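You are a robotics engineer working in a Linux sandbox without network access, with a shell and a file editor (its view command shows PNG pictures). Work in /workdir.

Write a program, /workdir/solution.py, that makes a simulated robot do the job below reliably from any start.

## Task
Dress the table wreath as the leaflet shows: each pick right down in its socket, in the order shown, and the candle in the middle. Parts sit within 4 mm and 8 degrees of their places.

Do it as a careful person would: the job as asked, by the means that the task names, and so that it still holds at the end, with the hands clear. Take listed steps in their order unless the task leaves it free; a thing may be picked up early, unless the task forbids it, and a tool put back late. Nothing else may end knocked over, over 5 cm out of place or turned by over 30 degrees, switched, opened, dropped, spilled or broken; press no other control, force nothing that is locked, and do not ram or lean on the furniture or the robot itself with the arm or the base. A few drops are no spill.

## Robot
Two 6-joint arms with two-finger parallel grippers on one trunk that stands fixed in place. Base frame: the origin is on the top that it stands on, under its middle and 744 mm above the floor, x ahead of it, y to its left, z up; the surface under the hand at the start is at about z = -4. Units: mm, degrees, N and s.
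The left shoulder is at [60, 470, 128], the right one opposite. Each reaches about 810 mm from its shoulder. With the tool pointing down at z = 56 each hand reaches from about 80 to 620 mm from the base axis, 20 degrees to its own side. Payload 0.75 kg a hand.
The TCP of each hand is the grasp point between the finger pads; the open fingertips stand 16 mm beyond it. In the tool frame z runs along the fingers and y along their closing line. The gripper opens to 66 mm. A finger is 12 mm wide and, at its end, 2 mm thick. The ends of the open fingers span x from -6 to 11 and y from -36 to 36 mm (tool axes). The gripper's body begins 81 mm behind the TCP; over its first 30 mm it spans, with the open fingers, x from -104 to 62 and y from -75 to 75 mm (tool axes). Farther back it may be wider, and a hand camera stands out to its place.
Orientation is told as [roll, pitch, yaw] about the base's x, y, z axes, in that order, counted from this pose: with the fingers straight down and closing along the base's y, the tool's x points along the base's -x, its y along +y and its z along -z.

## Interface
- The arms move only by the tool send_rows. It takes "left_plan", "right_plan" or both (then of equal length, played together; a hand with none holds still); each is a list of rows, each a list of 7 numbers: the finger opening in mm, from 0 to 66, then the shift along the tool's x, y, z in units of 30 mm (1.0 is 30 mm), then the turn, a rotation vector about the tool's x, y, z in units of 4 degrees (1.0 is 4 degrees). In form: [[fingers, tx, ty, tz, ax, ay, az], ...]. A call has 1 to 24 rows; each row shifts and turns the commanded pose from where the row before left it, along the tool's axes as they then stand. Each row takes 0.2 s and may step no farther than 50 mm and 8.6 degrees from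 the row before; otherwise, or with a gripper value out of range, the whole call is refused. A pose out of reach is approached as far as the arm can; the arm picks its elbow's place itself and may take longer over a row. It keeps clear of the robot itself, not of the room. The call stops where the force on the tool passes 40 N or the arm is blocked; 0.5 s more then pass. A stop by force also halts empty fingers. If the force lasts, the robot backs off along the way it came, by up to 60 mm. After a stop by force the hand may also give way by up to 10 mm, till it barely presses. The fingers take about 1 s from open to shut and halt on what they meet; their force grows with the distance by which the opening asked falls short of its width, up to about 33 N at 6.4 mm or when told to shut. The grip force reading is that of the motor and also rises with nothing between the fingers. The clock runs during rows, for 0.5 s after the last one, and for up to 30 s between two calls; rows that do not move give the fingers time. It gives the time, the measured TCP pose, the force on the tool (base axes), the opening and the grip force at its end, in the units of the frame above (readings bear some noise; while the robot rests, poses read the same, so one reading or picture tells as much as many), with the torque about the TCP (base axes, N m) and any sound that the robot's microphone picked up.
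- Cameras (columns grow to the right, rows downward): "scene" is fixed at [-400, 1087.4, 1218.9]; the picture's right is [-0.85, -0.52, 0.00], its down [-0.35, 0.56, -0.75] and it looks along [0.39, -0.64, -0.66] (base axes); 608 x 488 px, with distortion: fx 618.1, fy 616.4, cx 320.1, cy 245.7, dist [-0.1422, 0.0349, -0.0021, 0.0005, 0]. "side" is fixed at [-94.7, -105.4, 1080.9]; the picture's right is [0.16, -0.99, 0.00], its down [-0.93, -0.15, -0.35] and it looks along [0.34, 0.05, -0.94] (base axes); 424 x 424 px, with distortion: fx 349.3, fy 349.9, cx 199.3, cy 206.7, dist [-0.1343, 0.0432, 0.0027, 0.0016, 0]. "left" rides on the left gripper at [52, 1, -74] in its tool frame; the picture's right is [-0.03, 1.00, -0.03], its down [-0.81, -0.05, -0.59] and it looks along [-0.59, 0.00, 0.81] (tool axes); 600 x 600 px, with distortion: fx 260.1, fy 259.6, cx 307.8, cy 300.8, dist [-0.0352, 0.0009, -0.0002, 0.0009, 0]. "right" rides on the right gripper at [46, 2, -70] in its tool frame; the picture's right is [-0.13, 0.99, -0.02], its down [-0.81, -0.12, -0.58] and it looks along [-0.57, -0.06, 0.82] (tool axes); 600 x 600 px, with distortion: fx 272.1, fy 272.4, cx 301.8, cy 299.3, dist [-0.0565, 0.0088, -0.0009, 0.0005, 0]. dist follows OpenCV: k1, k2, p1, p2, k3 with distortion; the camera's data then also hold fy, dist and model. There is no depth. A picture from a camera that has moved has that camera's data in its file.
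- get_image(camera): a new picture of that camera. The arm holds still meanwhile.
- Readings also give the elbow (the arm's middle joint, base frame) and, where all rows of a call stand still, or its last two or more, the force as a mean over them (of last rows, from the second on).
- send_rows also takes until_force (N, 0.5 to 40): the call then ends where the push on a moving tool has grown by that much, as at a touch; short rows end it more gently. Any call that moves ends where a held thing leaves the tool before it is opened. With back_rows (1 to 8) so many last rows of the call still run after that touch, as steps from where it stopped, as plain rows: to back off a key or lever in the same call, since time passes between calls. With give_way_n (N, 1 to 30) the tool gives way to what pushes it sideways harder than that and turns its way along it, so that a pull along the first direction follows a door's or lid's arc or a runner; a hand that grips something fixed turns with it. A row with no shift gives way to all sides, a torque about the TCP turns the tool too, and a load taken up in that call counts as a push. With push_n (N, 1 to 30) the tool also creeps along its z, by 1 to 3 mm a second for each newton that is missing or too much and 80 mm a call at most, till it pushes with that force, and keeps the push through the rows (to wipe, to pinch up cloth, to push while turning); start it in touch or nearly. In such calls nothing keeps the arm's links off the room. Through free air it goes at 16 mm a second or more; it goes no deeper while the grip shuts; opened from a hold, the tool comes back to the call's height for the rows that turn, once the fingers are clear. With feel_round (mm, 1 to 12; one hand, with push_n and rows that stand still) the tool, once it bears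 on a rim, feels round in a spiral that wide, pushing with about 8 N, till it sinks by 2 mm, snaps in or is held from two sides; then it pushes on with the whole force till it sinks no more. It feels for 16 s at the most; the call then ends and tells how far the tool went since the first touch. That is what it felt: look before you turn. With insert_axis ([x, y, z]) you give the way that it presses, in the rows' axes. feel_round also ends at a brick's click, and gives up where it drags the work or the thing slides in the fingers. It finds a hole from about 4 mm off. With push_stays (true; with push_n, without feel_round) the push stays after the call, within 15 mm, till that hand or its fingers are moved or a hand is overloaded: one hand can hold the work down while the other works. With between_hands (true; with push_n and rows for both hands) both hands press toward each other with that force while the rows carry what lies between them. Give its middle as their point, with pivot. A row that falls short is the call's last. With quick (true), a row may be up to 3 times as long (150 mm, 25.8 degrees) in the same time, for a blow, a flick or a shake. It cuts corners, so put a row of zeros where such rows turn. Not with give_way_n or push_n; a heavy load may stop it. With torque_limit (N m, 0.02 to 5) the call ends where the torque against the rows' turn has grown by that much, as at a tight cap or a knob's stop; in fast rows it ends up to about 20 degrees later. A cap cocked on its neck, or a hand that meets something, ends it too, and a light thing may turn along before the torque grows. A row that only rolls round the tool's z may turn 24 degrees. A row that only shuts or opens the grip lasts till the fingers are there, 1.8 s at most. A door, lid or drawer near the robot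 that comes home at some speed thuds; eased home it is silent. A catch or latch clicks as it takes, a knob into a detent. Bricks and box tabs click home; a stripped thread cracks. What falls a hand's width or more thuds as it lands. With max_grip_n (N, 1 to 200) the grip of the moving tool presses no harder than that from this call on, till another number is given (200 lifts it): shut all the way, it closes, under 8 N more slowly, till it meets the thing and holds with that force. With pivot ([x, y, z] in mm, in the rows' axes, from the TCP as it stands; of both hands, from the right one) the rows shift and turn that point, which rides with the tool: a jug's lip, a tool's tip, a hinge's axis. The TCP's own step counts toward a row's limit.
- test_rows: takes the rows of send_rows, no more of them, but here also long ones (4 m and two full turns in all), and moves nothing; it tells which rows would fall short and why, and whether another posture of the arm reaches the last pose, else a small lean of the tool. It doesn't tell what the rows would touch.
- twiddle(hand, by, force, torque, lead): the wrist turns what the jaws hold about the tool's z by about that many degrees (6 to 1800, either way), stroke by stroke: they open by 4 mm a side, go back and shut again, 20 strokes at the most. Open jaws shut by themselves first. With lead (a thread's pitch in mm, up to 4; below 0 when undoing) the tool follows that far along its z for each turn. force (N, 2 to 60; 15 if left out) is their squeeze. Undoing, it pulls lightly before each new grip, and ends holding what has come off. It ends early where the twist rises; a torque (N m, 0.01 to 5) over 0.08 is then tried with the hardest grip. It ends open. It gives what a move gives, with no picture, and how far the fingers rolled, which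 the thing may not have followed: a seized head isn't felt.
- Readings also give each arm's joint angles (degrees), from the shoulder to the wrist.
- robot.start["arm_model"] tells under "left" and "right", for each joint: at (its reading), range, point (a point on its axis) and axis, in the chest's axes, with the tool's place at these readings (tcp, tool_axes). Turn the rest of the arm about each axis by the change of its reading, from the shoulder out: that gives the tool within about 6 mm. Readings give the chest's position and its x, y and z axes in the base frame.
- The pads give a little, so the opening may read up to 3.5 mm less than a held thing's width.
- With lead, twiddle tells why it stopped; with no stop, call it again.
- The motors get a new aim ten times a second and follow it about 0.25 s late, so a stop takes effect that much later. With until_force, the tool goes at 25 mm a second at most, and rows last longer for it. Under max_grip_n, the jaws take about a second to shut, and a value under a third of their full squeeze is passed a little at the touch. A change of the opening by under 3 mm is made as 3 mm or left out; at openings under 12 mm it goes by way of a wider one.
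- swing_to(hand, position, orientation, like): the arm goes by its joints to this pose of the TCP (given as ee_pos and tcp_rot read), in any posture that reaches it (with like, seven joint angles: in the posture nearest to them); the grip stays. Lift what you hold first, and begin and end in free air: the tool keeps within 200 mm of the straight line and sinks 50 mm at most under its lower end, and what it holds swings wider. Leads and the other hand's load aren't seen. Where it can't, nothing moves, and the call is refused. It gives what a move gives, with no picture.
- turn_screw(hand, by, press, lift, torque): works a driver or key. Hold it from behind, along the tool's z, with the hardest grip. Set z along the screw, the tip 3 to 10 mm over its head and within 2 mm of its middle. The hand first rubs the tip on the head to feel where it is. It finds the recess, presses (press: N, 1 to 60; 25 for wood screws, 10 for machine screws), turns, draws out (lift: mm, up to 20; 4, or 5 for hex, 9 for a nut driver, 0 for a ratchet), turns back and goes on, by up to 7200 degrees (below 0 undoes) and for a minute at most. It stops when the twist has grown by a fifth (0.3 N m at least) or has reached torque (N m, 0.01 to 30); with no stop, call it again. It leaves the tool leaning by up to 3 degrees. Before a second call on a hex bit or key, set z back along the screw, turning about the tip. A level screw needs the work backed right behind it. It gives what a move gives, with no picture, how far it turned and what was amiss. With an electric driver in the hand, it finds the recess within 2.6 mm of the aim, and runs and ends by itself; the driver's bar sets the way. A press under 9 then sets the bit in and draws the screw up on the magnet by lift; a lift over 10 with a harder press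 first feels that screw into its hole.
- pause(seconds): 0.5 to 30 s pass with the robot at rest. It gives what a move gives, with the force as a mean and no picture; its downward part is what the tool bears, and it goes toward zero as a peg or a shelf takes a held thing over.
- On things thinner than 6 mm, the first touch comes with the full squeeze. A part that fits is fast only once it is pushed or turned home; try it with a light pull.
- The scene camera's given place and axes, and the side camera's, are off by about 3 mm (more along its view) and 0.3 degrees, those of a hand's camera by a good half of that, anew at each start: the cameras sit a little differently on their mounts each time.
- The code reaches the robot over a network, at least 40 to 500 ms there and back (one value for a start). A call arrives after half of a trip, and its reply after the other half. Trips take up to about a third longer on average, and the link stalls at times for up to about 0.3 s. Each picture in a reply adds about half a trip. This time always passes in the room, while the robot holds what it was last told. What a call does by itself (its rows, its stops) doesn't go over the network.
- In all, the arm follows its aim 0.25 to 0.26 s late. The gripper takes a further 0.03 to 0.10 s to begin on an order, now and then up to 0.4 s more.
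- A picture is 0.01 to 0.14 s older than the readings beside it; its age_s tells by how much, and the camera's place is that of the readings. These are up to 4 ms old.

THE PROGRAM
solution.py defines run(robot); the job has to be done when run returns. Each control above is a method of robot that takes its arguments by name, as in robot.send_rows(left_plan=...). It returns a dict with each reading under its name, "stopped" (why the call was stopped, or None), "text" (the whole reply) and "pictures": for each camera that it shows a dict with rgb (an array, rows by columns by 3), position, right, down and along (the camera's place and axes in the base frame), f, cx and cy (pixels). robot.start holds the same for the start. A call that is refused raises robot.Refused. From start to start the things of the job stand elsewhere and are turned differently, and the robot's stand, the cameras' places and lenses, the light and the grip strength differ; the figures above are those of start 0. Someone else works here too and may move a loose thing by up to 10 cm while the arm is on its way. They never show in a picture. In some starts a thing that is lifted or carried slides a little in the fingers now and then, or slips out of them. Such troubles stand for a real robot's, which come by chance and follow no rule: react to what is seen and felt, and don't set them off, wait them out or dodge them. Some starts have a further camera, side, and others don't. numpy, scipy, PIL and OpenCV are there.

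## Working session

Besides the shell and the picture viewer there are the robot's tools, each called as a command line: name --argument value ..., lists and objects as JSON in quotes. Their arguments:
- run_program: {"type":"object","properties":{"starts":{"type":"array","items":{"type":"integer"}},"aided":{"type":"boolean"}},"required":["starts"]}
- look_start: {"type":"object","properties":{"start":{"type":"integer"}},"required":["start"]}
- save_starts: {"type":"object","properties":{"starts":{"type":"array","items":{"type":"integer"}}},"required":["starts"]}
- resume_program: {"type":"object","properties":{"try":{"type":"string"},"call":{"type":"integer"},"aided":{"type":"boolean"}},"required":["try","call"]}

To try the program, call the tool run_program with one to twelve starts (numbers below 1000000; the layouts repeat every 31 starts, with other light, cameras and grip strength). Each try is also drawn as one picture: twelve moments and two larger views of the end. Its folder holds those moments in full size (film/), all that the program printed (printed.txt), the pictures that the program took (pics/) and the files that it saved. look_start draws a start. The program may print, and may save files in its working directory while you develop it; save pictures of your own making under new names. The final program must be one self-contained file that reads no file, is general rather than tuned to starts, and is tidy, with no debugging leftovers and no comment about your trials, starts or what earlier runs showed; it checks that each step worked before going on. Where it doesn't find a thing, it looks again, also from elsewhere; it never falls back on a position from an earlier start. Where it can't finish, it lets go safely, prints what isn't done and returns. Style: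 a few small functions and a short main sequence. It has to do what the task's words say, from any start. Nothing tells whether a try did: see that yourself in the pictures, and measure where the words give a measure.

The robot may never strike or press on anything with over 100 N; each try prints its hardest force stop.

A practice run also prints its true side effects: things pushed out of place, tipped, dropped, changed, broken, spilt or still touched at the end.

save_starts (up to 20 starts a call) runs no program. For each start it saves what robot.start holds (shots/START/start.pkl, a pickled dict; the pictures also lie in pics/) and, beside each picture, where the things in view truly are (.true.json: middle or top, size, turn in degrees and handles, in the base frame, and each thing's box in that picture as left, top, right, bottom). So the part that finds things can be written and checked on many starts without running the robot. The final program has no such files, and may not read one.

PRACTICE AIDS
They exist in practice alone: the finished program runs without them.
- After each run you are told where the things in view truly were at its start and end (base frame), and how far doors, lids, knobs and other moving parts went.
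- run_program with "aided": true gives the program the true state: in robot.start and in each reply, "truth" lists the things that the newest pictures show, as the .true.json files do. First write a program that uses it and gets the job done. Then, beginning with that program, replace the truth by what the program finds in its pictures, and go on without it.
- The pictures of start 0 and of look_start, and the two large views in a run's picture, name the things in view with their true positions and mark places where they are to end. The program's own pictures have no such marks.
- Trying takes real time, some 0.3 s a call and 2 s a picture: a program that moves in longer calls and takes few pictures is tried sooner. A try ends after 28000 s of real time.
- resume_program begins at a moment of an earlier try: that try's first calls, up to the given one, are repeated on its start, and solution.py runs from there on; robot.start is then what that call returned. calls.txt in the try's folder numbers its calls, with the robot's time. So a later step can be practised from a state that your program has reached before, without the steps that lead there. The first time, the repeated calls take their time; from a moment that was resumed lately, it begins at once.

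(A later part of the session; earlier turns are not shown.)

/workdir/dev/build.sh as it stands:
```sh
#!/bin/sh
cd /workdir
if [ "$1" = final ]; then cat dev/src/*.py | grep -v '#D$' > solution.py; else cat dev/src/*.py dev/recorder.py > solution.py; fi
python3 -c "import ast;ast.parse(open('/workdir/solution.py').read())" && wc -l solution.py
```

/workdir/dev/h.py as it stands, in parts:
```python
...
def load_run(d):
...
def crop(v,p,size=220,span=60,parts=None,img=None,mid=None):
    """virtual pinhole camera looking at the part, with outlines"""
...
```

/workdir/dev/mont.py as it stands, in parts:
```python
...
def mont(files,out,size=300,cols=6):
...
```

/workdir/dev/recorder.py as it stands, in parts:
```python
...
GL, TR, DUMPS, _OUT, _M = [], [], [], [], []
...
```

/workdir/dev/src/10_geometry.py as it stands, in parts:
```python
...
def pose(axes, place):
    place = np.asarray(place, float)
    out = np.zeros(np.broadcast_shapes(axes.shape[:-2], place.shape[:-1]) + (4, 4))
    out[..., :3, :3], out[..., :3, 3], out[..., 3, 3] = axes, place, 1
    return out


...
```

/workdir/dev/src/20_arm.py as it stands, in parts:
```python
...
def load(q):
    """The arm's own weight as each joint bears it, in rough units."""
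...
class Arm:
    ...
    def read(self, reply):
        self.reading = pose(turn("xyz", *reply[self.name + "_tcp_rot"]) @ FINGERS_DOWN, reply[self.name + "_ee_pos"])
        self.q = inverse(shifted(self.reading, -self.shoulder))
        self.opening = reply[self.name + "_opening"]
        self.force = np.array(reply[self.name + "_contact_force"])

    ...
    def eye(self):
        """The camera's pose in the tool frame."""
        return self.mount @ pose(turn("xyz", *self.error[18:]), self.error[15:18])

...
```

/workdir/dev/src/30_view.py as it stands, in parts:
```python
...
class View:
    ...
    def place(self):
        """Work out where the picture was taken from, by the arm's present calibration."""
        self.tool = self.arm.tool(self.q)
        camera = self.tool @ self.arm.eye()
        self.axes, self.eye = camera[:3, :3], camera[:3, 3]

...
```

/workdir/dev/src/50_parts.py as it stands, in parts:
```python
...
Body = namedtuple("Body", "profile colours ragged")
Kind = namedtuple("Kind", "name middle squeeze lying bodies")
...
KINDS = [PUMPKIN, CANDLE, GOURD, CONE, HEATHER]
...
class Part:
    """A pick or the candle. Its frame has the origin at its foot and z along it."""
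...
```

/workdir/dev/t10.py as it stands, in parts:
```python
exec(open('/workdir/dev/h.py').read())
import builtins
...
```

```bash
cd /workdir; cat dev/src/70_plan.py dev/src/80_skills.py dev/src/90_main.py
```

```text
# ---------------------------------------------------------------- planning

Move = namedtuple("Move", "cost arm part grip place rests")
SPINS = np.arange(0, 360, 15)
LEANS = np.array([24, 31, 38, 46, 54, 62])  # of the hand against the part, at which the camera sees the peg
ALL_LEANS = np.arange(-150, 151, 15)
DEPTH = 17  # how far a peg is put in before it is let go
NEVER = 1e6


def hand_balls():
    """Balls (x, y, z, radius) that fill the open hand; the large ones include a margin."""
    balls = [(50, 0, -80, 20), (35, 0, -102, 22), (-10, 0, -118, 34), (-92, 0, -117, 37), (-62, 0, -117, 34),
             (0, 0, -160, 42), (0, 0, -205, 46)] + [(x, y, -89, 19) for x in (-19, 1) for y in range(-66, 67, 22)]
    for z in (15, 10, 3, -6, -17, -30, -46, -64):
        thick, low, high = (np.interp(z, FINGER[:, 0], column) for column in FINGER.T[1:])
        balls += [(x, side * (OPEN + thick) / 2, z, 0.58 * thick) for side in (1, -1)
                  for x in np.linspace(low + thick / 2, high - thick / 2, 3 if z > 0 else 2)]
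    return np.array(balls, float)


HAND_BALLS = hand_balls()


def along_tool(tool, by):
    return shifted(tool, by * tool[..., :3, 2])


def gaps(arm, q, scene, obstacles, balls=HAND_BALLS):
    """The room round each ball of the hand and forearm, for many postures."""
    elbow, wrist, tool = arm.true_links(q)
    centres = np.concatenate([carry(tool, balls[:, :3]), np.linspace(elbow, wrist, 6, axis=-2)], -2)
    room = np.minimum(obstacles.query(centres, eps=0.03, distance_upper_bound=70)[0], centres[..., 2] - scene.table)
    return room - np.r_[balls[:, 3], [44] * 6]


def awkwardness(arm, stages, scene, obstacles):
    """How cramped it is for the arm to take each of many tool poses through some stages; NEVER if it can't."""
    postures = arm.joints(np.reshape(stages, (len(stages), -1, 4, 4)))
    spare, swing = slack(postures).min(0), np.ptp(postures, axis=0).max(-1)
    cost = np.where((spare > 0) & (swing < 45), 4 * np.exp(-abs(spare) / 7) + swing / 20, NEVER)
    for q in postures:
        if (fine := cost < NEVER).any():
            room = gaps(arm, q[fine], scene, obstacles)
            cost[fine] += np.where(room.min(-1) > 0.5, 1.5 * np.exp(-abs(room) / 3).sum(-1), NEVER)
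    return cost.reshape(np.shape(stages)[1:-2])


def grips(part, leans):
    """Tool poses in a part's frame (styles x spins), and what each style costs."""
    lean, back = grid(leans, [1, 6]).T[..., None]
    height = (62 if part.kind is CANDLE else part.kind.middle) * part.scale
    return along_tool(leaning(height * UP, SPINS, lean), -back[..., None]), abs(lean - 29) / 8 + back / 3


def taking_cost(arm, tools, scene, obstacles):
    stages = [along_tool(tools, -back) for back in (0, 15, 35, 60)] + [shifted(tools, up * UP) for up in (20, 50)]
    return awkwardness(arm, stages, scene, obstacles)


def leaving_poses(frames, grip):
    """Tool poses (frames x spins) that hold a part, with a grip, in each of its frames."""
    return frames[..., None, :, :] @ pose(turn("z", SPINS), [0, 0, 0]) @ grip


def release_frames(scene, places):
    return pose(np.eye(3), scene.wreath.seats[places] + np.where(np.equal(places, CUP), 3, 12)[..., None] * UP)


def options(arms, scene, parts, frames, leans):
    """For each part and each frame to leave it in: the cheapest cost, and the arm and grip that have it."""
    best = {(i, j): (NEVER, None, None) for i in range(len(parts)) for j in range(len(frames))}
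    styles, fuss = grips(parts[0], leans)
    for i, part in enumerate(parts):
        obstacles = scene.obstacles(but=part)
        for arm in arms:
            taking = taking_cost(arm, part.frame @ styles, scene, obstacles) + fuss
            for style, costs in zip(styles, taking):
                if costs.min() < max(best[i, j][0] for j in range(len(frames))):
                    grip = style[costs.argmin()]
                    leaving = taking_cost(arm, leaving_poses(frames, grip), scene, obstacles).min(-1)
                    for j, cost in enumerate(leaving + costs.min()):
                        best[i, j] = min(best[i, j], (cost, arm, grip), key=lambda option: option[0])
    return best


def resting_frames(scene, part, count):
    """Ways to lay a part down on bare table, well away from everything."""
    spots = scene.bare[(abs(scene.bare[:, :2] - [270, 0]) < [190, 420]).all(-1)]
    room = np.minimum(scene.obstacles(but=part).query(spots + 20 * UP)[0], 90)
    spots = spots[RANDOM.choice(len(spots), count, p=room ** 8 / (room ** 8).sum())]
    tilts = part.kind.lying * RANDOM.choice([1, 1, 1.15, 1.3], count)
    parts = [part.about(spot, axis) for spot, axis in zip(spots, turn("ZY", RANDOM.uniform(0, 360, count), tilts)[..., 2])]
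    return np.array([shifted(laid.frame, (scene.table + 1 - laid.cloud()[:, 2].min()) * UP) for laid in parts])


def plan(arms, scene, kind):
    """The next move for a kind of part: to its place, or else to where it can be gripped afresh."""
    parts, places = scene.loose(kind), scene.empty(kind)
    if not parts:
        raise Trouble(f"no loose {kind.name} is seen")
    goals = release_frames(scene, places)
    best = options(arms, scene, parts, goals, LEANS)
    costs = np.reshape([min(option[0], NEVER) for option in best.values()], (len(parts), -1))
    print("  costs", np.minimum(costs, 999).round(1).tolist())  #D
    i, j = min(zip(*linear_sum_assignment(costs)), key=lambda pair: costs[pair])
    if costs[i, j] < NEVER:
        return Move(costs[i, j], best[i, j][1], parts[i], best[i, j][2], places[j], None)
    for part in parts * 3:
        rests = resting_frames(scene, part, 40)
        moves = []
        for (_, k), (cost, arm, grip) in options(arms, scene, [part], rests, ALL_LEANS).items():
            if cost < NEVER and len(moves) < 6:
                cost += min(option[0] for option in options(arms, scene, [part.at(rests[k])], goals, LEANS).values())
                if cost < NEVER:
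                    moves.append(Move(cost - 20 * rests[k, 2, 2], arm, part, grip, None, rests[[k]]))
        if moves:
            return min(moves, key=lambda move: move.cost)
    raise Trouble(f"there is no way to take a {kind.name} to its place")


def travel(arm, goal, scene, held=None):
    """Swing the arm to a posture, by a way that keeps it and what it holds clear of everything."""
    balls = HAND_BALLS if held is None else np.vstack([HAND_BALLS, np.insert(held.cloud(6), 3, 4, axis=1)])
    obstacles = scene.obstacles()
    wanted = min(gaps(arm, np.array([arm.q, goal]), scene, obstacles, balls).min() - 2, 20)
    routes = []
    for attempt in range(120):
        raised = [arm.q, goal] - np.array([0, 8, 1, 0, 0, 0]) * min(attempt, 3)
        stops = raised + RANDOM.normal(size=(2, 6)) * np.clip(attempt - 3, 0, 40) / 2
        stops = [arm.q, *np.clip(stops, *JOINT_RANGE), goal] if attempt else [arm.q, goal]
        path = np.vstack([np.linspace(a, b, 2 + int(abs(b - a).max() / 2)) for a, b in zip(stops, stops[1:])])
        clear = gaps(arm, path, scene, obstacles, balls).min(-1)
        far = np.minimum(abs(path - arm.q).max(-1), abs(path - goal).max(-1))
        routes.append(((clear - np.minimum(wanted + far, 25)).min(), stops[1:]))
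        if routes[-1][0] > 0:
            break
    spare, stops = max(routes, key=lambda route: route[0])
    if attempt > 3: print("      route", attempt, round(spare, 1), round(wanted, 1))  #D
    if spare < -12:
        raise Trouble("the way is not clear")
    arm.sweep(*stops)


# ---------------------------------------------------------------- handling

def look(arm, scene):
    return arm.look().classify(scene.table)


def side_look(arm, scene, part, tool):
    """A close picture of a part from another side than a tool pose will see it from."""
    heading, lean, back = grid(SPINS, [0, 15, 30], [90, 130, 180]).T
    tools = along_tool(leaning(part.middle, heading, lean), -back[:, None])
    apart = angle_between((tools @ arm.eye())[:, :3, 3] - part.middle, (tool @ arm.eye())[:3, 3] - part.middle)
    cost = awkwardness(arm, [tools, shifted(tools, -20 * UP)], scene, scene.obstacles())
    travel(arm, arm.joints(tools[np.argmin(cost + abs(apart - 50) / 5 + back / 40)]), scene)
    return look(arm, scene)


def regrip(arm, scene, part, move):
    """The best tool pose for taking a part as it is now seen, near the one that was planned."""
    planned, obstacles = move.part.frame @ move.grip, scene.obstacles(but=part)
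    lean = np.copysign(angle_between(move.grip[:3, 2], -UP), -move.grip[2, 0])
    styles, fuss = grips(part, [lean])
    tools = (part.frame @ styles).reshape(-1, 4, 4)
    change = np.degrees(Rotation.from_matrix(tools[:, :3, :3] @ planned[:3, :3].T).magnitude())
    cost = (taking_cost(arm, part.frame @ styles, scene, obstacles) + fuss).ravel() + change / 10
    return tools[cost.argmin()] if cost.min() < NEVER and change[cost.argmin()] < 35 else None


def take(scene, move):
    """Look closely at a part, grip it and lift it. Returns it in the tool frame, or None to plan anew."""
    arm, part, tool = move.arm, move.part, move.part.frame @ move.grip
    views = [side_look(arm, scene, part, along_tool(tool, -60))]
    travel(arm, arm.joints(along_tool(tool, -60)), scene)
    views.append(look(arm, scene))
    part, plain = recognise(part, views, scene.surface)
    print("    close", part.middle - move.part.middle, part.axis, round(plain, 2), check(part, scene))  #D
    if plain < 0.4:
        raise Trouble(f"the {part.kind.name} is not where it was")
    scene.parts[scene.parts.index(move.part)] = part
    tool = regrip(arm, scene, part, move)
    if tool is None:
        return None
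    arm.glide(along_tool(tool, -55))
    arm.glide(along_tool(tool, -30))
    arm.settle(tool, [0, 0, 0], 1.0)
    view = look(arm, scene)
    seen, plain = fit(part, [view], scene.surface, trust=(2, 3))
    print("    at", (seen.middle - part.middle) @ tool[:3, :3], round(plain.mean(), 2))  #D
    if plain.mean() < 0.3:
        raise Trouble(f"the {part.kind.name} is no longer there")
    if length(seen.middle - part.middle) > 1.5:
        arm.settle(shifted(tool, seen.middle - part.middle), [0, 0, 0], 1.0)
    arm.grip(0, part.kind.squeeze)
    print("    gripped", arm.opening / scene.scale)  #D
    if arm.opening < 20:
        raise Trouble(f"the {part.kind.name} was missed")
    scene.parts.remove(part)
    held = seen.at(np.linalg.inv(arm.tool()) @ seen.frame)
    arm.glide(shifted(arm.tool(), 50 * UP), free=False)
    return held.about(held.middle * [1, 0, 1], held.axis)


def measure(view, scene, held, spread):
    """How a part really sits in the hand, if within so many degrees of how it was, and how plain that is."""
    part = held.at(view.tool @ held.frame)
    starts = [part]
    if spread:
        part = fit(part, [view], scene.surface, (6, 4, 3), (2, 2))[0]
        axes = unit(part.axis + RANDOM.uniform(-1, 1, (1500, 3)) * np.radians(spread))
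        starts += [part.about(part.middle, axis) for axis in likely_axes(part, [view], axes, 1)]
    part, plain = max((fit(start, [view], scene.surface, (4, 3, 2, 1.5, 1.2, 1.2), (1.5, 6)) for start in starts),
                      key=lambda result: (result[1] - 0.25).sum())
    now = part.at(np.linalg.inv(view.tool) @ part.frame)
    print("      held", now.middle, now.foot, "moved", now.foot - held.foot, round(plain.mean(), 2), check(part, scene)); dump(view, part)  #D
    return now, plain.mean()


def inspect(arm, scene, held, toward):
    """Hold a part with bare table behind its foot, on the way to a posture, and measure it."""
    q = np.clip((arm.q + toward) / 2 + RANDOM.normal(size=(6000, 6)) * [25, 20, 25, 25, 25, 50], *JOINT_RANGE)
    tools = arm.tool(q)
    eye, foot = (tools @ arm.eye())[:, :3, 3], (tools @ held.frame)[:, :3, 3]
    ray = unit(foot - eye)
    behind = foot + ray * (scene.table - foot[:, 2:]) / np.minimum(ray[:, 2:], -0.01)
    good = (cKDTree(scene.bare).query(behind)[0] < CELL) & (abs(foot[:, 2] - scene.table - 130) < 60) & (slack(q) > 3)
    good &= (ray[:, 2] < -0.6) & ((tools @ held.frame)[:, 2, 2] > 0.5)
    q, obstacles = q[good], scene.obstacles()
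    sight = obstacles.query(np.linspace(foot[good], behind[good], 10))[0].min(0)
    room = gaps(arm, q, scene, obstacles).min(-1)
    score = np.minimum(sight, 55) + 3 * np.minimum(room, 25) - length(q - toward) / 8 - length(q - arm.q) / 10
    travel(arm, q[score.argmax()], scene, held)
    held, plain = measure(look(arm, scene), scene, held, 25)
    if plain < 0.3:
        raise Trouble(f"the {held.kind.name} is not seen in the hand")
    return held


def leaving_pose(arm, scene, held, frames):
    tools = leaving_poses(frames, np.linalg.inv(held.frame)).reshape(-1, 4, 4)
    cost = taking_cost(arm, tools, scene, scene.obstacles())
    if cost.min() >= NEVER:
        raise Trouble(f"the {held.kind.name} sits badly in the hand")
    return tools[cost.argmin()]


def upright(tool, held, foot):
    """The tool pose nearest to this one that has the held part upright, with its foot there."""
    axes = pointing(tool[:3, :3] @ held.axis).T @ tool[:3, :3]
    return pose(axes, foot - axes @ held.foot)


def lower(arm, tool, held, depths):
    """Go down from a pose by these steps. Returns the depth at which the part was held up, or None."""
    for depth in depths:
        arm.glide(shifted(tool, -depth * UP), free=False)
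        reached = (tool - arm.tool())[2] @ np.r_[held.foot, 1]
        print("      lower", depth, (arm.tool() - tool)[:3] @ np.r_[held.foot, 1], arm.force)  #D
        if reached < depth - 2.4:
            return reached
    return None


def insert(arm, scene, held, place, tool):
    """Put the foot of a held part into its socket or the cup. Where it lands on the rim, look and aim again."""
    travel(arm, arm.joints(upright(tool, held, scene.wreath.mouths[place] + 32 * UP)), scene, held)
    low = 0
    for attempt in range(8):
        arm.glide(upright(tool, held, scene.wreath.mouths[place] + 18 * UP))
        view = look(arm, scene)
        held, plain = measure(view, scene, held, 0)
        scene.wreath = follow(scene.wreath, view, 15)
        mouth = scene.wreath.mouths[place]
        mouth = mouth + (mouth - view.eye) * low / (view.eye - mouth)[2]
        aim = upright(tool, held, mouth + 0.3 * attempt * level(137.0 * attempt))
        arm.settle(shifted(aim, 3 * UP), held.foot, 0.5)
        dump(look(arm, scene), held.at(arm.tool() @ held.frame), mouth)  #D
        stop = lower(arm, aim, held, (1.5, 4, 6.5))
        if stop is None:
            now, plain = measure(look(arm, scene), scene, held, 0)
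            if length(now.middle - held.middle) < 3:
                lower(arm, aim, held, [(mouth - release_frames(scene, place)[:3, 3])[2]])
                return held
        else:
            dump(look(arm, scene), held.at(arm.tool() @ held.frame), mouth)  #D
            low = np.clip(low + stop - 0.5, -4, 4)
        arm.glide(shifted(arm.tool(), 14 * UP), free=False)
    raise Trouble(f"the {held.kind.name} does not go in")


def let_go(arm, scene, part):
    """Open the hand, draw it back and note where the part has come to rest."""
    arm.grip(OPEN)
    arm.glide(along_tool(arm.tool(), -55), free=False)
    seen, plain = fit(part, [look(arm, scene)], scene.surface, trust=(2, 6))
    print("    left", seen.middle - part.middle, seen.axis, round(plain.mean(), 2), check(seen, scene))  #D
    scene.parts.append(seen)
    if plain.mean() < 0.3:
        raise Trouble(f"the {part.kind.name} did not stay where it was put")
    return seen


def carry_out(scene, move):
    arm, held = move.arm, take(scene, move)
    if held is None:
        return
    if move.place is None:
        tool = leaving_pose(arm, scene, held, move.rests)
        travel(arm, arm.joints(shifted(tool, 45 * UP)), scene, held)
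        arm.glide(shifted(tool, 10 * UP))
        arm.glide(tool, free=False)
        let_go(arm, scene, held.at(tool @ held.frame))
        return
    goal = release_frames(scene, [move.place])
    held = inspect(arm, scene, held, arm.joints(leaving_pose(arm, scene, held, goal)))
    insert(arm, scene, held, move.place, leaving_pose(arm, scene, held, goal))
    if scene.place_of(let_go(arm, scene, held.at(pose(np.eye(3), scene.wreath.seats[move.place])))) is None:
        raise Trouble(f"the {held.kind.name} is not right down in its place")


# ---------------------------------------------------------------- the job

def park(arm, scene):
    if abs(arm.q - REST).max() > 5:
        travel(arm, REST, scene) if scene else arm.sweep(REST)
        arm.anchor()


def run(robot):
    arms = [Arm(robot, name) for name in ("left", "right")]
    for arm in arms:
        arm.anchor()
        arm.sweep(REST)
    scene = survey(arms, None)
    for _ in range(25):
        try:
            kind = next((kind for kind in KINDS if scene.empty(kind)), None)
            if kind is None:
                break
            move = plan(arms, scene, kind)
            print(f"MOVE {kind.name} {move.arm.name} -> {move.place} lean {angle_between(move.grip[:3, 2], -UP):.0f} call {len(REC.log)}")  #D
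            for arm in arms:
                if arm is not move.arm:
                    park(arm, scene)
            carry_out(scene, move)
        except Trouble as trouble:
            print("TROUBLE", trouble, len(REC.log))
            TR.append(1)
            if len(TR) > 2: return
            for arm in arms:
                if abs(arm.q - REST).max() > 5:
                    arm.grip(OPEN)
                    arm.glide(along_tool(arm.tool(), -50), free=False)
                    park(arm, scene)
            scene = survey(arms, scene.wreath)
    for arm in arms:
        park(arm, scene)
    scene = survey(arms, scene.wreath)
    print("END", [scene.empty(kind) for kind in KINDS])
```

```bash
cd /workdir; dev/build.sh; cat dev/h.py; cat dev/mont.py; ls runs; df -h . | tail -1
```

```text
1150 solution.py
"""offline harness"""
import glob,pickle,json,os,sys,time,numpy as np,cv2
np.set_printoptions(precision=2,suppress=True,linewidth=190)
for _f in sorted(glob.glob('/workdir/dev/src/*.py')): exec(compile(open(_f).read(),_f,'exec'))
sys.path.insert(0,'/workdir/dev')
from mont import mont
class Fake:
    def __init__(s,start): s.start=start
def rgbof(f): return cv2.imread(f)[...,::-1].copy()
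def load_run(d):
    d=d if '/' in d else '/workdir/runs/'+d
    L=pickle.load(open(d+'/log.pkl','rb'))
    rob=Fake(L[0][2]);arms={n:Arm(rob,n) for n in('left','right')}
    fs=[f for f in sorted(glob.glob(d+'/pics/*.png'),key=lambda f:int(os.path.basename(f).split('_')[0])) if '/000_' not in f]
    views=[];tr=list(L[0][2].get('truth',[]))
    for (n,kw,o),f in zip([l for l in L if l[0]=='get_image'],fs):
        c=kw['camera'];p=dict(o['pictures'][c],rgb=rgbof(f));v=View(arms[c],p);v.file=f;v.truth=o.get('truth',[]);views.append(v)
        for t in v.truth:
            if not any(t['name']==u['name'] and np.linalg.norm(np.subtract(t['centre'],u['centre']))<5 for u in tr): tr.append(t)
    return list(arms.values()),views,tr
SURVEYS=sorted(os.path.basename(d) for d in glob.glob('/workdir/runs/00[89]_*'))
def load_cal(d):
    arms,views,tr=load_run(d);w,es=pickle.load(open(f'/workdir/runs/{d}/cal.pkl','rb'))
    for a,e in zip(arms,es): a.error=e
    for v in views: v.place();v.classify(Wreath(w).table)
    return arms,views,tr,Wreath(w)
def to_mine(tr,W):
    T=[t for t in tr if 'wreath' in t['name']][0]
    R=turn('z',(W.phase-T['yaw']+15)%30-15)
    return pose(R,W.middle-R@np.r_[T['centre'][:2],T['foot_top_z'][1]])

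PAL=np.float32([(0,120,0),(255,120,0),(0,230,230),(0,140,255),(255,255,255),(0,0,255),(255,0,255),(90,90,90),(120,255,200)])
def paint(v): return np.uint8(v.colour/255.@PAL)
def bgr(v): return np.uint8(v.rgb[...,::-1]).copy()
KN={'pumpkin':PUMPKIN,'gourd':GOURD,'pine':CONE,'heather':HEATHER,'pillar':CANDLE}
HALF={'pu':33,'go':34.5,'pi':41.5,'he':47.5,'ca':40}
def crop(v,p,size=220,span=60,parts=None,img=None,mid=None):
    """virtual pinhole camera looking at the part, with outlines"""
    mid=p.foot+p.axis*HALF[p.kind.name[:2]]*p.scale if mid is None else mid
    z=unit(mid-v.eye);x=unit(np.cross(z,UP+[1e-3,0,0]));y=np.cross(z,x);D=length(mid-v.eye)
    st=np.linspace(-span,span,size);pts=mid+st[None,:,None]*x+st[:,None,None]*y
    im=cv2.remap(bgr(v) if img is None else img,np.float32(v.project(pts)[0]),None,cv2.INTER_CUBIC)
    for q,col in zip([p] if parts is None else parts,[(255,255,0),(0,0,255)]):
        for b in q.kind.bodies:
            r=outline(v,q,b)[0]-v.eye;uv=(np.c_[r@x,r@y]/(r@z)[:,None]*D+span)/(2*span)*(size-1)
            for u in np.round(uv).astype(int):
                if 0<=u.min() and u.max()<size: im[u[1],u[0]]=col
    return im
import sys,glob,cv2,numpy as np
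def mont(files,out,size=300,cols=6):
    ims=[]
    for f in files:
        im=cv2.imread(f) if isinstance(f,str) else f
        im=cv2.resize(im,(size,size),interpolation=cv2.INTER_AREA)
        if isinstance(f,str): cv2.putText(im,f.split('/')[-1][:5],(3,14),0,0.5,(0,0,255),1)
        ims.append(im)
    while len(ims)%cols: ims.append(np.zeros_like(ims[0]))
    cv2.imwrite(out,np.vstack([np.hstack(ims[i:i+cols]) for i in range(0,len(ims),cols)]))
if __name__=='__main__':
    fs=[f for f in sorted(glob.glob(sys.argv[1]+'/pics/*.png')) if '/000_' not in f]
    a,b=(int(sys.argv[2]),int(sys.argv[3])) if len(sys.argv)>3 else (0,18)
    mont(fs[a:b],'/workdir/dev/a.png',int(sys.argv[4]) if len(sys.argv)>4 else 300,int(sys.argv[5]) if len(sys.argv)>5 else 6)
003_start0
004_start3
004_start5
005_start3
006_start3
007_start3
008_start0
008_start1
008_start2
008_start3
009_start12
009_start15
009_start20
009_start23
009_start27
009_start5
009_start7
009_start8
/dev/vda        252G  2.2G   80G   3% /
```

View /workdir/start0/pics/000_scene.png

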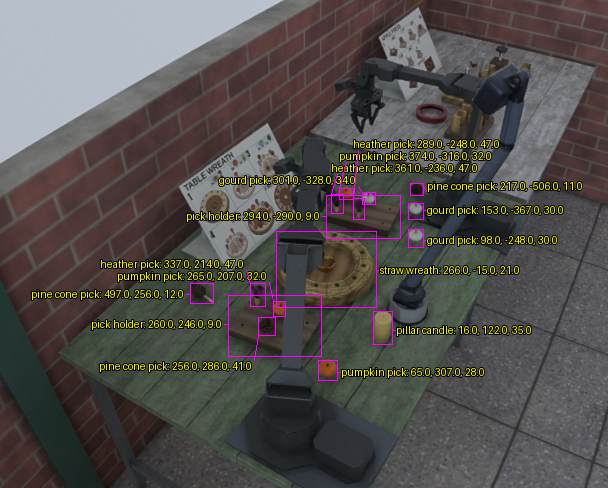

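run_program --starts '[2,5]' --aided true

```text
start 2: the program ran to its end; ended at 1154 s after 597 calls; force stops 0; side effects: none; picture: runs/010_start2/film.png
truly, at the start (base frame, mm): straw wreath middle [253.0, -32.0, 23.0], turned -92.0 degrees; pumpkin pick middle [46.0, -282.0, 31.0], turned -95.0 degrees; pine cone pick middle [415.0, -304.0, 43.0], turned 65.0 degrees; gourd pick middle [248.0, 184.0, 36.0], turned -53.0 degrees; heather pick middle [397.0, -226.0, 49.0], turned 41.0 degrees; pumpkin pick middle [342.0, -323.0, 35.0], turned 94.0 degrees; pine cone pick middle [236.0, 263.0, 43.0], turned 145.0 degrees; gourd pick middle [354.0, -493.0, 32.0], turned -96.0 degrees; heather pick middle [322.0, 198.0, 49.0], turned -158.0 degrees; pumpkin pick middle [310.0, 275.0, 35.0], turned -56.0 degrees; pine cone pick middle [269.0, -341.0, 43.0], turned -140.0 degrees; gourd pick middle [62.0, 170.0, 32.0], turned 113.0 degrees; heather pick middle [325.0, -247.0, 49.0], turned 4.0 degrees; pillar candle middle [-6.0, 225.0, 38.0], turned -171.0 degrees; pick holder middle [242.0, 224.0, 11.0], turned -81.0 degrees; pick holder middle [332.0, -284.0, 11.0], turned -76.0 degrees
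truly, at the end (base frame, mm): straw wreath middle [253.0, -32.0, 23.0], turned -92.0 degrees; pumpkin pick middle [250.0, -142.0, 51.0], turned 61.0 degrees; pine cone pick middle [304.0, -130.0, 59.0], turned -38.0 degrees; gourd pick middle [256.0, 78.0, 52.0], turned -93.0 degrees; heather pick middle [364.0, -37.0, 65.0], turned 152.0 degrees; pumpkin pick middle [159.0, 27.0, 51.0], turned 82.0 degrees; pine cone pick middle [311.0, 62.0, 59.0], turned 96.0 degrees; gourd pick middle [346.0, -90.0, 52.0], turned -75.0 degrees; heather pick middle [194.0, -126.0, 65.0], turned 114.0 degrees; pumpkin pick middle [350.0, 20.0, 51.0], turned -26.0 degrees; pine cone pick middle [142.0, -28.0, 59.0], turned -170.0 degrees; gourd pick middle [156.0, -83.0, 52.0], turned 167.0 degrees; heather pick middle [202.0, 67.0, 65.0], turned -81.0 degrees; pillar candle middle [254.0, -32.0, 58.0], turned -79.0 degrees; pick holder middle [332.0, -284.0, 11.0], turned -76.0 degrees; pick holder middle [241.0, 225.0, 11.0], turned -81.0 degrees
TROUBLE the candle is not where it was 163
END [[], [], [], [], []]

start 5: the program ran to its end; ended at 712 s after 456 calls; force stops 0; side effects: pick orange1 is still touched; picture: runs/010_start5/film.png
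truly, at the start (base frame, mm): straw wreath middle [342.0, 2.0, 16.0], turned -111.0 degrees; pumpkin pick middle [162.0, 316.0, 24.0], turned -165.0 degrees; pine cone pick middle [226.0, -439.0, 6.0], turned -171.0 degrees; gourd pick middle [453.0, 249.0, 30.0], turned 155.0 degrees; heather pick middle [437.0, -235.0, 44.0], turned 26.0 degrees; pumpkin pick middle [354.0, -315.0, 29.0], turned 115.0 degrees; pine cone pick middle [376.0, 257.0, 37.0], turned 25.0 degrees; gourd pick middle [122.0, -83.0, 26.0], turned -100.0 degrees; heather pick middle [529.0, 238.0, 44.0], turned -176.0 degrees; pumpkin pick middle [540.0, 323.0, 29.0], turned -152.0 degrees; pine cone pick middle [431.0, -320.0, 37.0], turned 171.0 degrees; gourd pick middle [462.0, 331.0, 30.0], turned 174.0 degrees; heather pick middle [360.0, -229.0, 44.0], turned -2.0 degrees; pillar candle middle [139.0, -320.0, 32.0], turned 120.0 degrees; pick holder middle [356.0, -273.0, 4.0], turned -94.0 degrees; leaflet middle [655.0, -33.0, 132.0], turned -99.0 degrees
truly, at the end (base frame, mm): straw wreath middle [342.0, 2.0, 16.0], turned -111.0 degrees; pumpkin pick middle [512.0, -148.0, 18.0], turned 81.0 degrees; pine cone pick middle [226.0, -439.0, 6.0], turned -171.0 degrees; gourd pick middle [453.0, 249.0, 30.0], turned 155.0 degrees; heather pick middle [437.0, -235.0, 44.0], turned 26.0 degrees; pumpkin pick middle [303.0, -106.0, 91.0], turned 120.0 degrees; pine cone pick middle [376.0, 257.0, 37.0], turned 25.0 degrees; gourd pick middle [122.0, -83.0, 26.0], turned -100.0 degrees; heather pick middle [529.0, 238.0, 44.0], turned -176.0 degrees; pumpkin pick middle [535.0, -19.0, 17.0], turned 30.0 degrees; pine cone pick middle [431.0, -320.0, 37.0], turned 171.0 degrees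; gourd pick middle [462.0, 331.0, 30.0], turned 174.0 degrees; heather pick middle [360.0, -229.0, 44.0], turned -2.0 degrees; pillar candle middle [139.0, -320.0, 32.0], turned 120.0 degrees; pick holder middle [356.0, -274.0, 4.0], turned -94.0 degrees; leaflet middle [656.0, -33.0, 132.0], turned -99.0 degrees
TROUBLE the pumpkin does not go in 159
TROUBLE the pumpkin does not go in 306
TROUBLE the pumpkin does not go in 457
```

```bash
cd /workdir; head -70 runs/010_start5/out.txt | cut -c1-200; tail -1 runs/010_start5/out.txt;  tail -1 runs/010_start2/out.txt
```

```text
grain -116.548256
  found pumpkin [([156.0, 315.0, 35.0], 2, 0.9), ([353.0, -314.0, 38.0], 1, 0.87), ([533.0, 324.0, 40.0], 3, 0.86)]
  found candle [([137.0, -322.0, 29.0], 2, 0.81)]
  found gourd [([447.0, 249.0, 40.0], 1, 0.85), ([456.0, 332.0, 40.0], 2, 0.84), ([119.0, -84.0, 36.0], 1, 0.8)]
  found pine cone [([217.0, -428.0, 9.0], 71, 0.78), ([430.0, -319.0, 52.0], 9, 0.62), ([370.0, 256.0, 51.0], 5, 0.54)]
  found heather [([437.0, -233.0, 71.0], 2, 0.69), ([521.0, 239.0, 73.0], 2, 0.65), ([361.0, -226.0, 72.0], 6, 0.64)]
  costs [[2.1, 1.9, 1.9], [3.2, 3.5, 3.2], [2.5, 2.4, 2.4]]
MOVE pumpkin left -> 4 lean 31 call 51
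    close [ 0.2 -0.4 -0.1] [-0. -0.  1.] 0.74 truth [ 1.7  1.  -0.4] tilt 0 mine 2
      settle [ 0.1 -0.2  0.4]
    at [-0.7  0.5  0.2] 0.62
    gripped 41.929484689945696
      held [-0.4  0.8  2.4] [20.9  0.2 43.9] moved [-0.9  0.2  1.9] 0.67 truth [3.2 2.1 1.2] tilt 12 mine 12 pic25
      held [-0.4  0.8  2.4] [20.9  0.2 44. ] moved [-0.  -0.1  0.1] 0.12 truth [-0.7  1.4  1.6] tilt 2 mine 0 pic26
      follow [ 4 11] [0.2 0.  0. ] 0.08 [0.  1.4]
      settle [ 0.2  0.8 -4.1]
      settle [-1.   1.8 -5.1]
      settle [ 1.2 -0.4  3.7]
      settle [ 0.5 -0.2  0.4]
      settle [-0.7  1.  -2.7] pic27
      lower 1.5 [-0.2  0.9 -2.2] [-4.6  5.3  2.2]
      lower 4 [ 0.3  0.6 -2.3] [-2.7  1.8  2.4]
      lower 6.5 [ 0.9 -0.9 -2.7] [ 1.4 -1.9  4.6] pic28
      held [-0.7  0.8  2.3] [21.   0.1 43.7] moved [ 0.1 -0.1 -0.3] 0.09 truth [-0.3  2.5  2.2] tilt 4 mine 1 pic29
      follow [ 4 11] [-0.2  0.3  0. ] 0.02 [0.  0.8]
      settle [-0.  -1.5 -0.4]
      settle [0.5 0.7 0. ]
      settle [0.7 0.6 0.1]
      settle [ 0.6 -0.7  0.1]
      settle [ 0.1 -0.5  0.5] pic30
      lower 1.5 [ 1.3 -0.8 -0.4] [-1.2  0.6  2.5]
      lower 4 [ 1.4 -1.3 -0.5] [ 1.1 -0.8  5.3] pic31
      held [-0.9  0.9  2.2] [21.   0.  43.4] moved [ 0.  -0.  -0.2] 0.08 truth [0.  2.9 2.3] tilt 5 mine 1 pic32
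      follow [ 4 11] [ 0.1 -0.   0. ] 0.01 [0.  0.3]
      settle [1.4 0.9 0.4]
      settle [ 0.4 -0.6 -0.5]
      settle [-0.1  0.3  1.3]
      settle [0.1 0.7 0.9]
      settle [-0.4  0.2 -1.8] pic33
      lower 1.5 [ 0.8 -1.1 -0.7] [ 2.2 -2.4  4. ]
      lower 4 [ 1.3 -1.5 -1.2] [ 2.7 -3.5  4. ] pic34
      held [-0.9  0.9  2.2] [20.9  0.  43.4] moved [-0.1 -0.   0. ] 0.08 truth [0.1 2.6 1.8] tilt 4 mine 0 pic35
      follow [ 4 11] [-0.3 -0.2  0. ] -0.01 [0.  0.6]
      settle [ 1.1 -0.4  1. ]
      settle [ 0.5 -0.9  0.5]
      settle [ 1.5 -0.1  1.3]
      settle [ 1.4 -0.4  1.5]
      settle [ 0.7  0.4 -0.5] pic36
      lower 1.5 [ 0.2 -0.9  0.5] [ 3.4 -2.3  5.4]
      lower 4 [ 0.4 -1.   0.4] [-6.3  6.   1.8] pic37
      held [-1.1  0.9  2.1] [21.  -0.  43.2] moved [ 0.  -0.  -0.2] 0.09 truth [-0.2  2.5  1.5] tilt 6 mine 1 pic38
      follow [ 4 11] [ 0.2 -0.2  0. ] 0.03 [0.  1.6]
      settle [ 0.3 -0.4  1.3]
      settle [-0.6  0.9 -0.1]
      settle [0.4 0.2 1.1]
      settle [ 0.6 -0.1  1.5]
      settle [-0.4 -0.2  0.3] pic39
      lower 1.5 [-1.1  0.1 -0.1] [ 6.2 -5.3  2.4]
      lower 4 [-1.3 -1.6 -0.9] [-0.1 -0.5  7.4] pic40
      held [-1.5  0.9  1.9] [21.2  0.1 42.7] moved [ 0.3  0.1 -0.5] 0.06 truth [-0.8  2.9  2. ] tilt 7 mine 1 pic41
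      follow [ 4  5 11] [ 0.6 -0.8  0. ] 0.15 [1.7 0.6 2.1]
      settle [-0.2  0.2  2.4]
      settle [-0.8 -0.2 -0.4]
      settle [ 0.8 -0.8  0.3]
      settle [-0.4  0.3 -0.7]
      settle [-0.5  0.5  0.6] pic42
      lower 1.5 [ 0.4  0.4 -0.3] [ 1.2 -2.   3.7]
      lower 4 [ 0.4 -0.2 -0.4] [-0.3  0.3  4.6] pic43
      held [-1.8  0.9  1.8] [21.4  0.1 42.3] moved [ 0.2  0.1 -0.4] 0.05 truth [-0.5  3.7  2.3] tilt 7 mine 1 pic44
      follow [ 4 11] [-0.5  0.6  0. ] -0.06 [0.  1.9]
wall 622 cpu 96
wall 899 cpu 107
```

View /workdir/runs/010_start2/film.png

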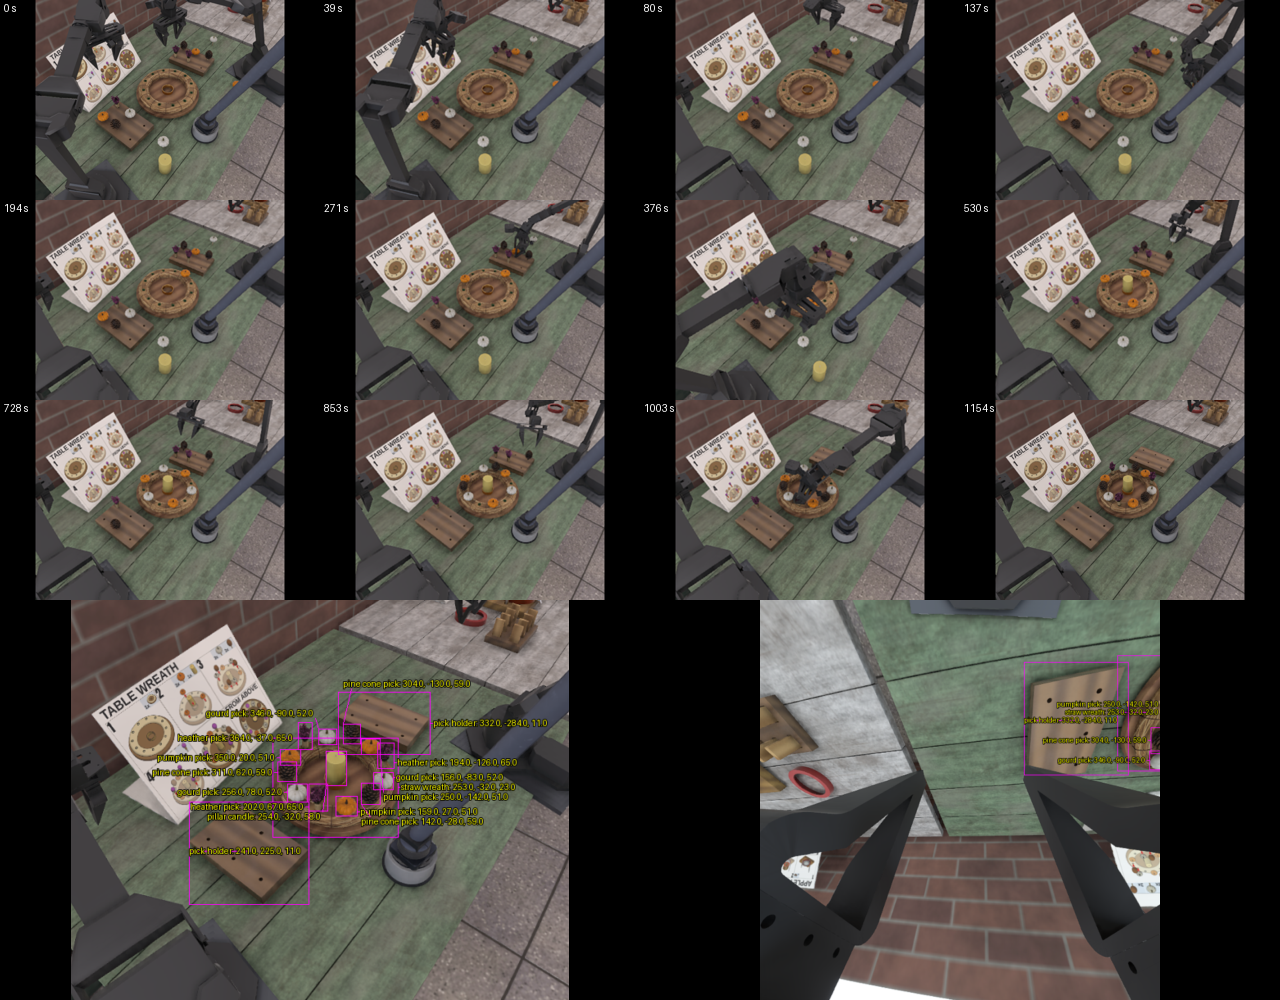

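```bash
cd /workdir; cat > dev/d.py <<'EOF'
"""dev/d.py RUN pic pic ... : crops of dumps round the foot"""
exec(open('/workdir/dev/h.py').read())
d=sys.argv[1]; args=sys.argv[2:]
opt={a.split('=')[0]:float(a.split('=')[1]) for a in args if '=' in a}; pics=[int(a) for a in args if '=' not in a]
def load_dumps(d):
    arms,views,tr=load_run(d); GL,D=pickle.load(open(f'/workdir/runs/{d}/dbg.pkl','rb'))
    return arms,views,{x[0]:x for x in D}
arms,views,D=load_dumps(d)
ims=[];size=int(opt.get('size',300));span=opt.get('span',25)
for n in pics:
    _,k,s,frame,mouth,err=D[n];v=views[n];v.arm.error=err;v.place();p=Part(KINDS[k],s,frame)
    parts=[p]
    if mouth is not None: parts.append(Part(Kind('m',0,0,0,[Body([(0,4.5 if k!=1 else 24),(0.01,4.5 if k!=1 else 24)],[],0)]),s,pose(np.eye(3),mouth)))
    im=crop(v,p,size,span,parts,mid=p.foot+p.axis*opt.get('up',8))
    cv2.putText(im,str(n),(3,14),0,0.5,(0,0,255),1);ims.append(im)
mont(ims,'/workdir/dev/a.png',size,int(opt.get('cols',4)))
EOF
python3 dev/d.py 010_start5 25 26 27 28 30 31 33 34; python3 - <<'EOF'
import glob,cv2,numpy as np,os
fs=[f for f in sorted(glob.glob('/workdir/runs/010_start5/pics/*.png'),key=lambda f:int(os.path.basename(f).split('_')[0])) if '/000_' not in f]
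cv2.imwrite('/workdir/dev/b.png',np.hstack([cv2.imread(fs[i]) for i in (25,27)]))
EOF
```

```text
(no output)
```

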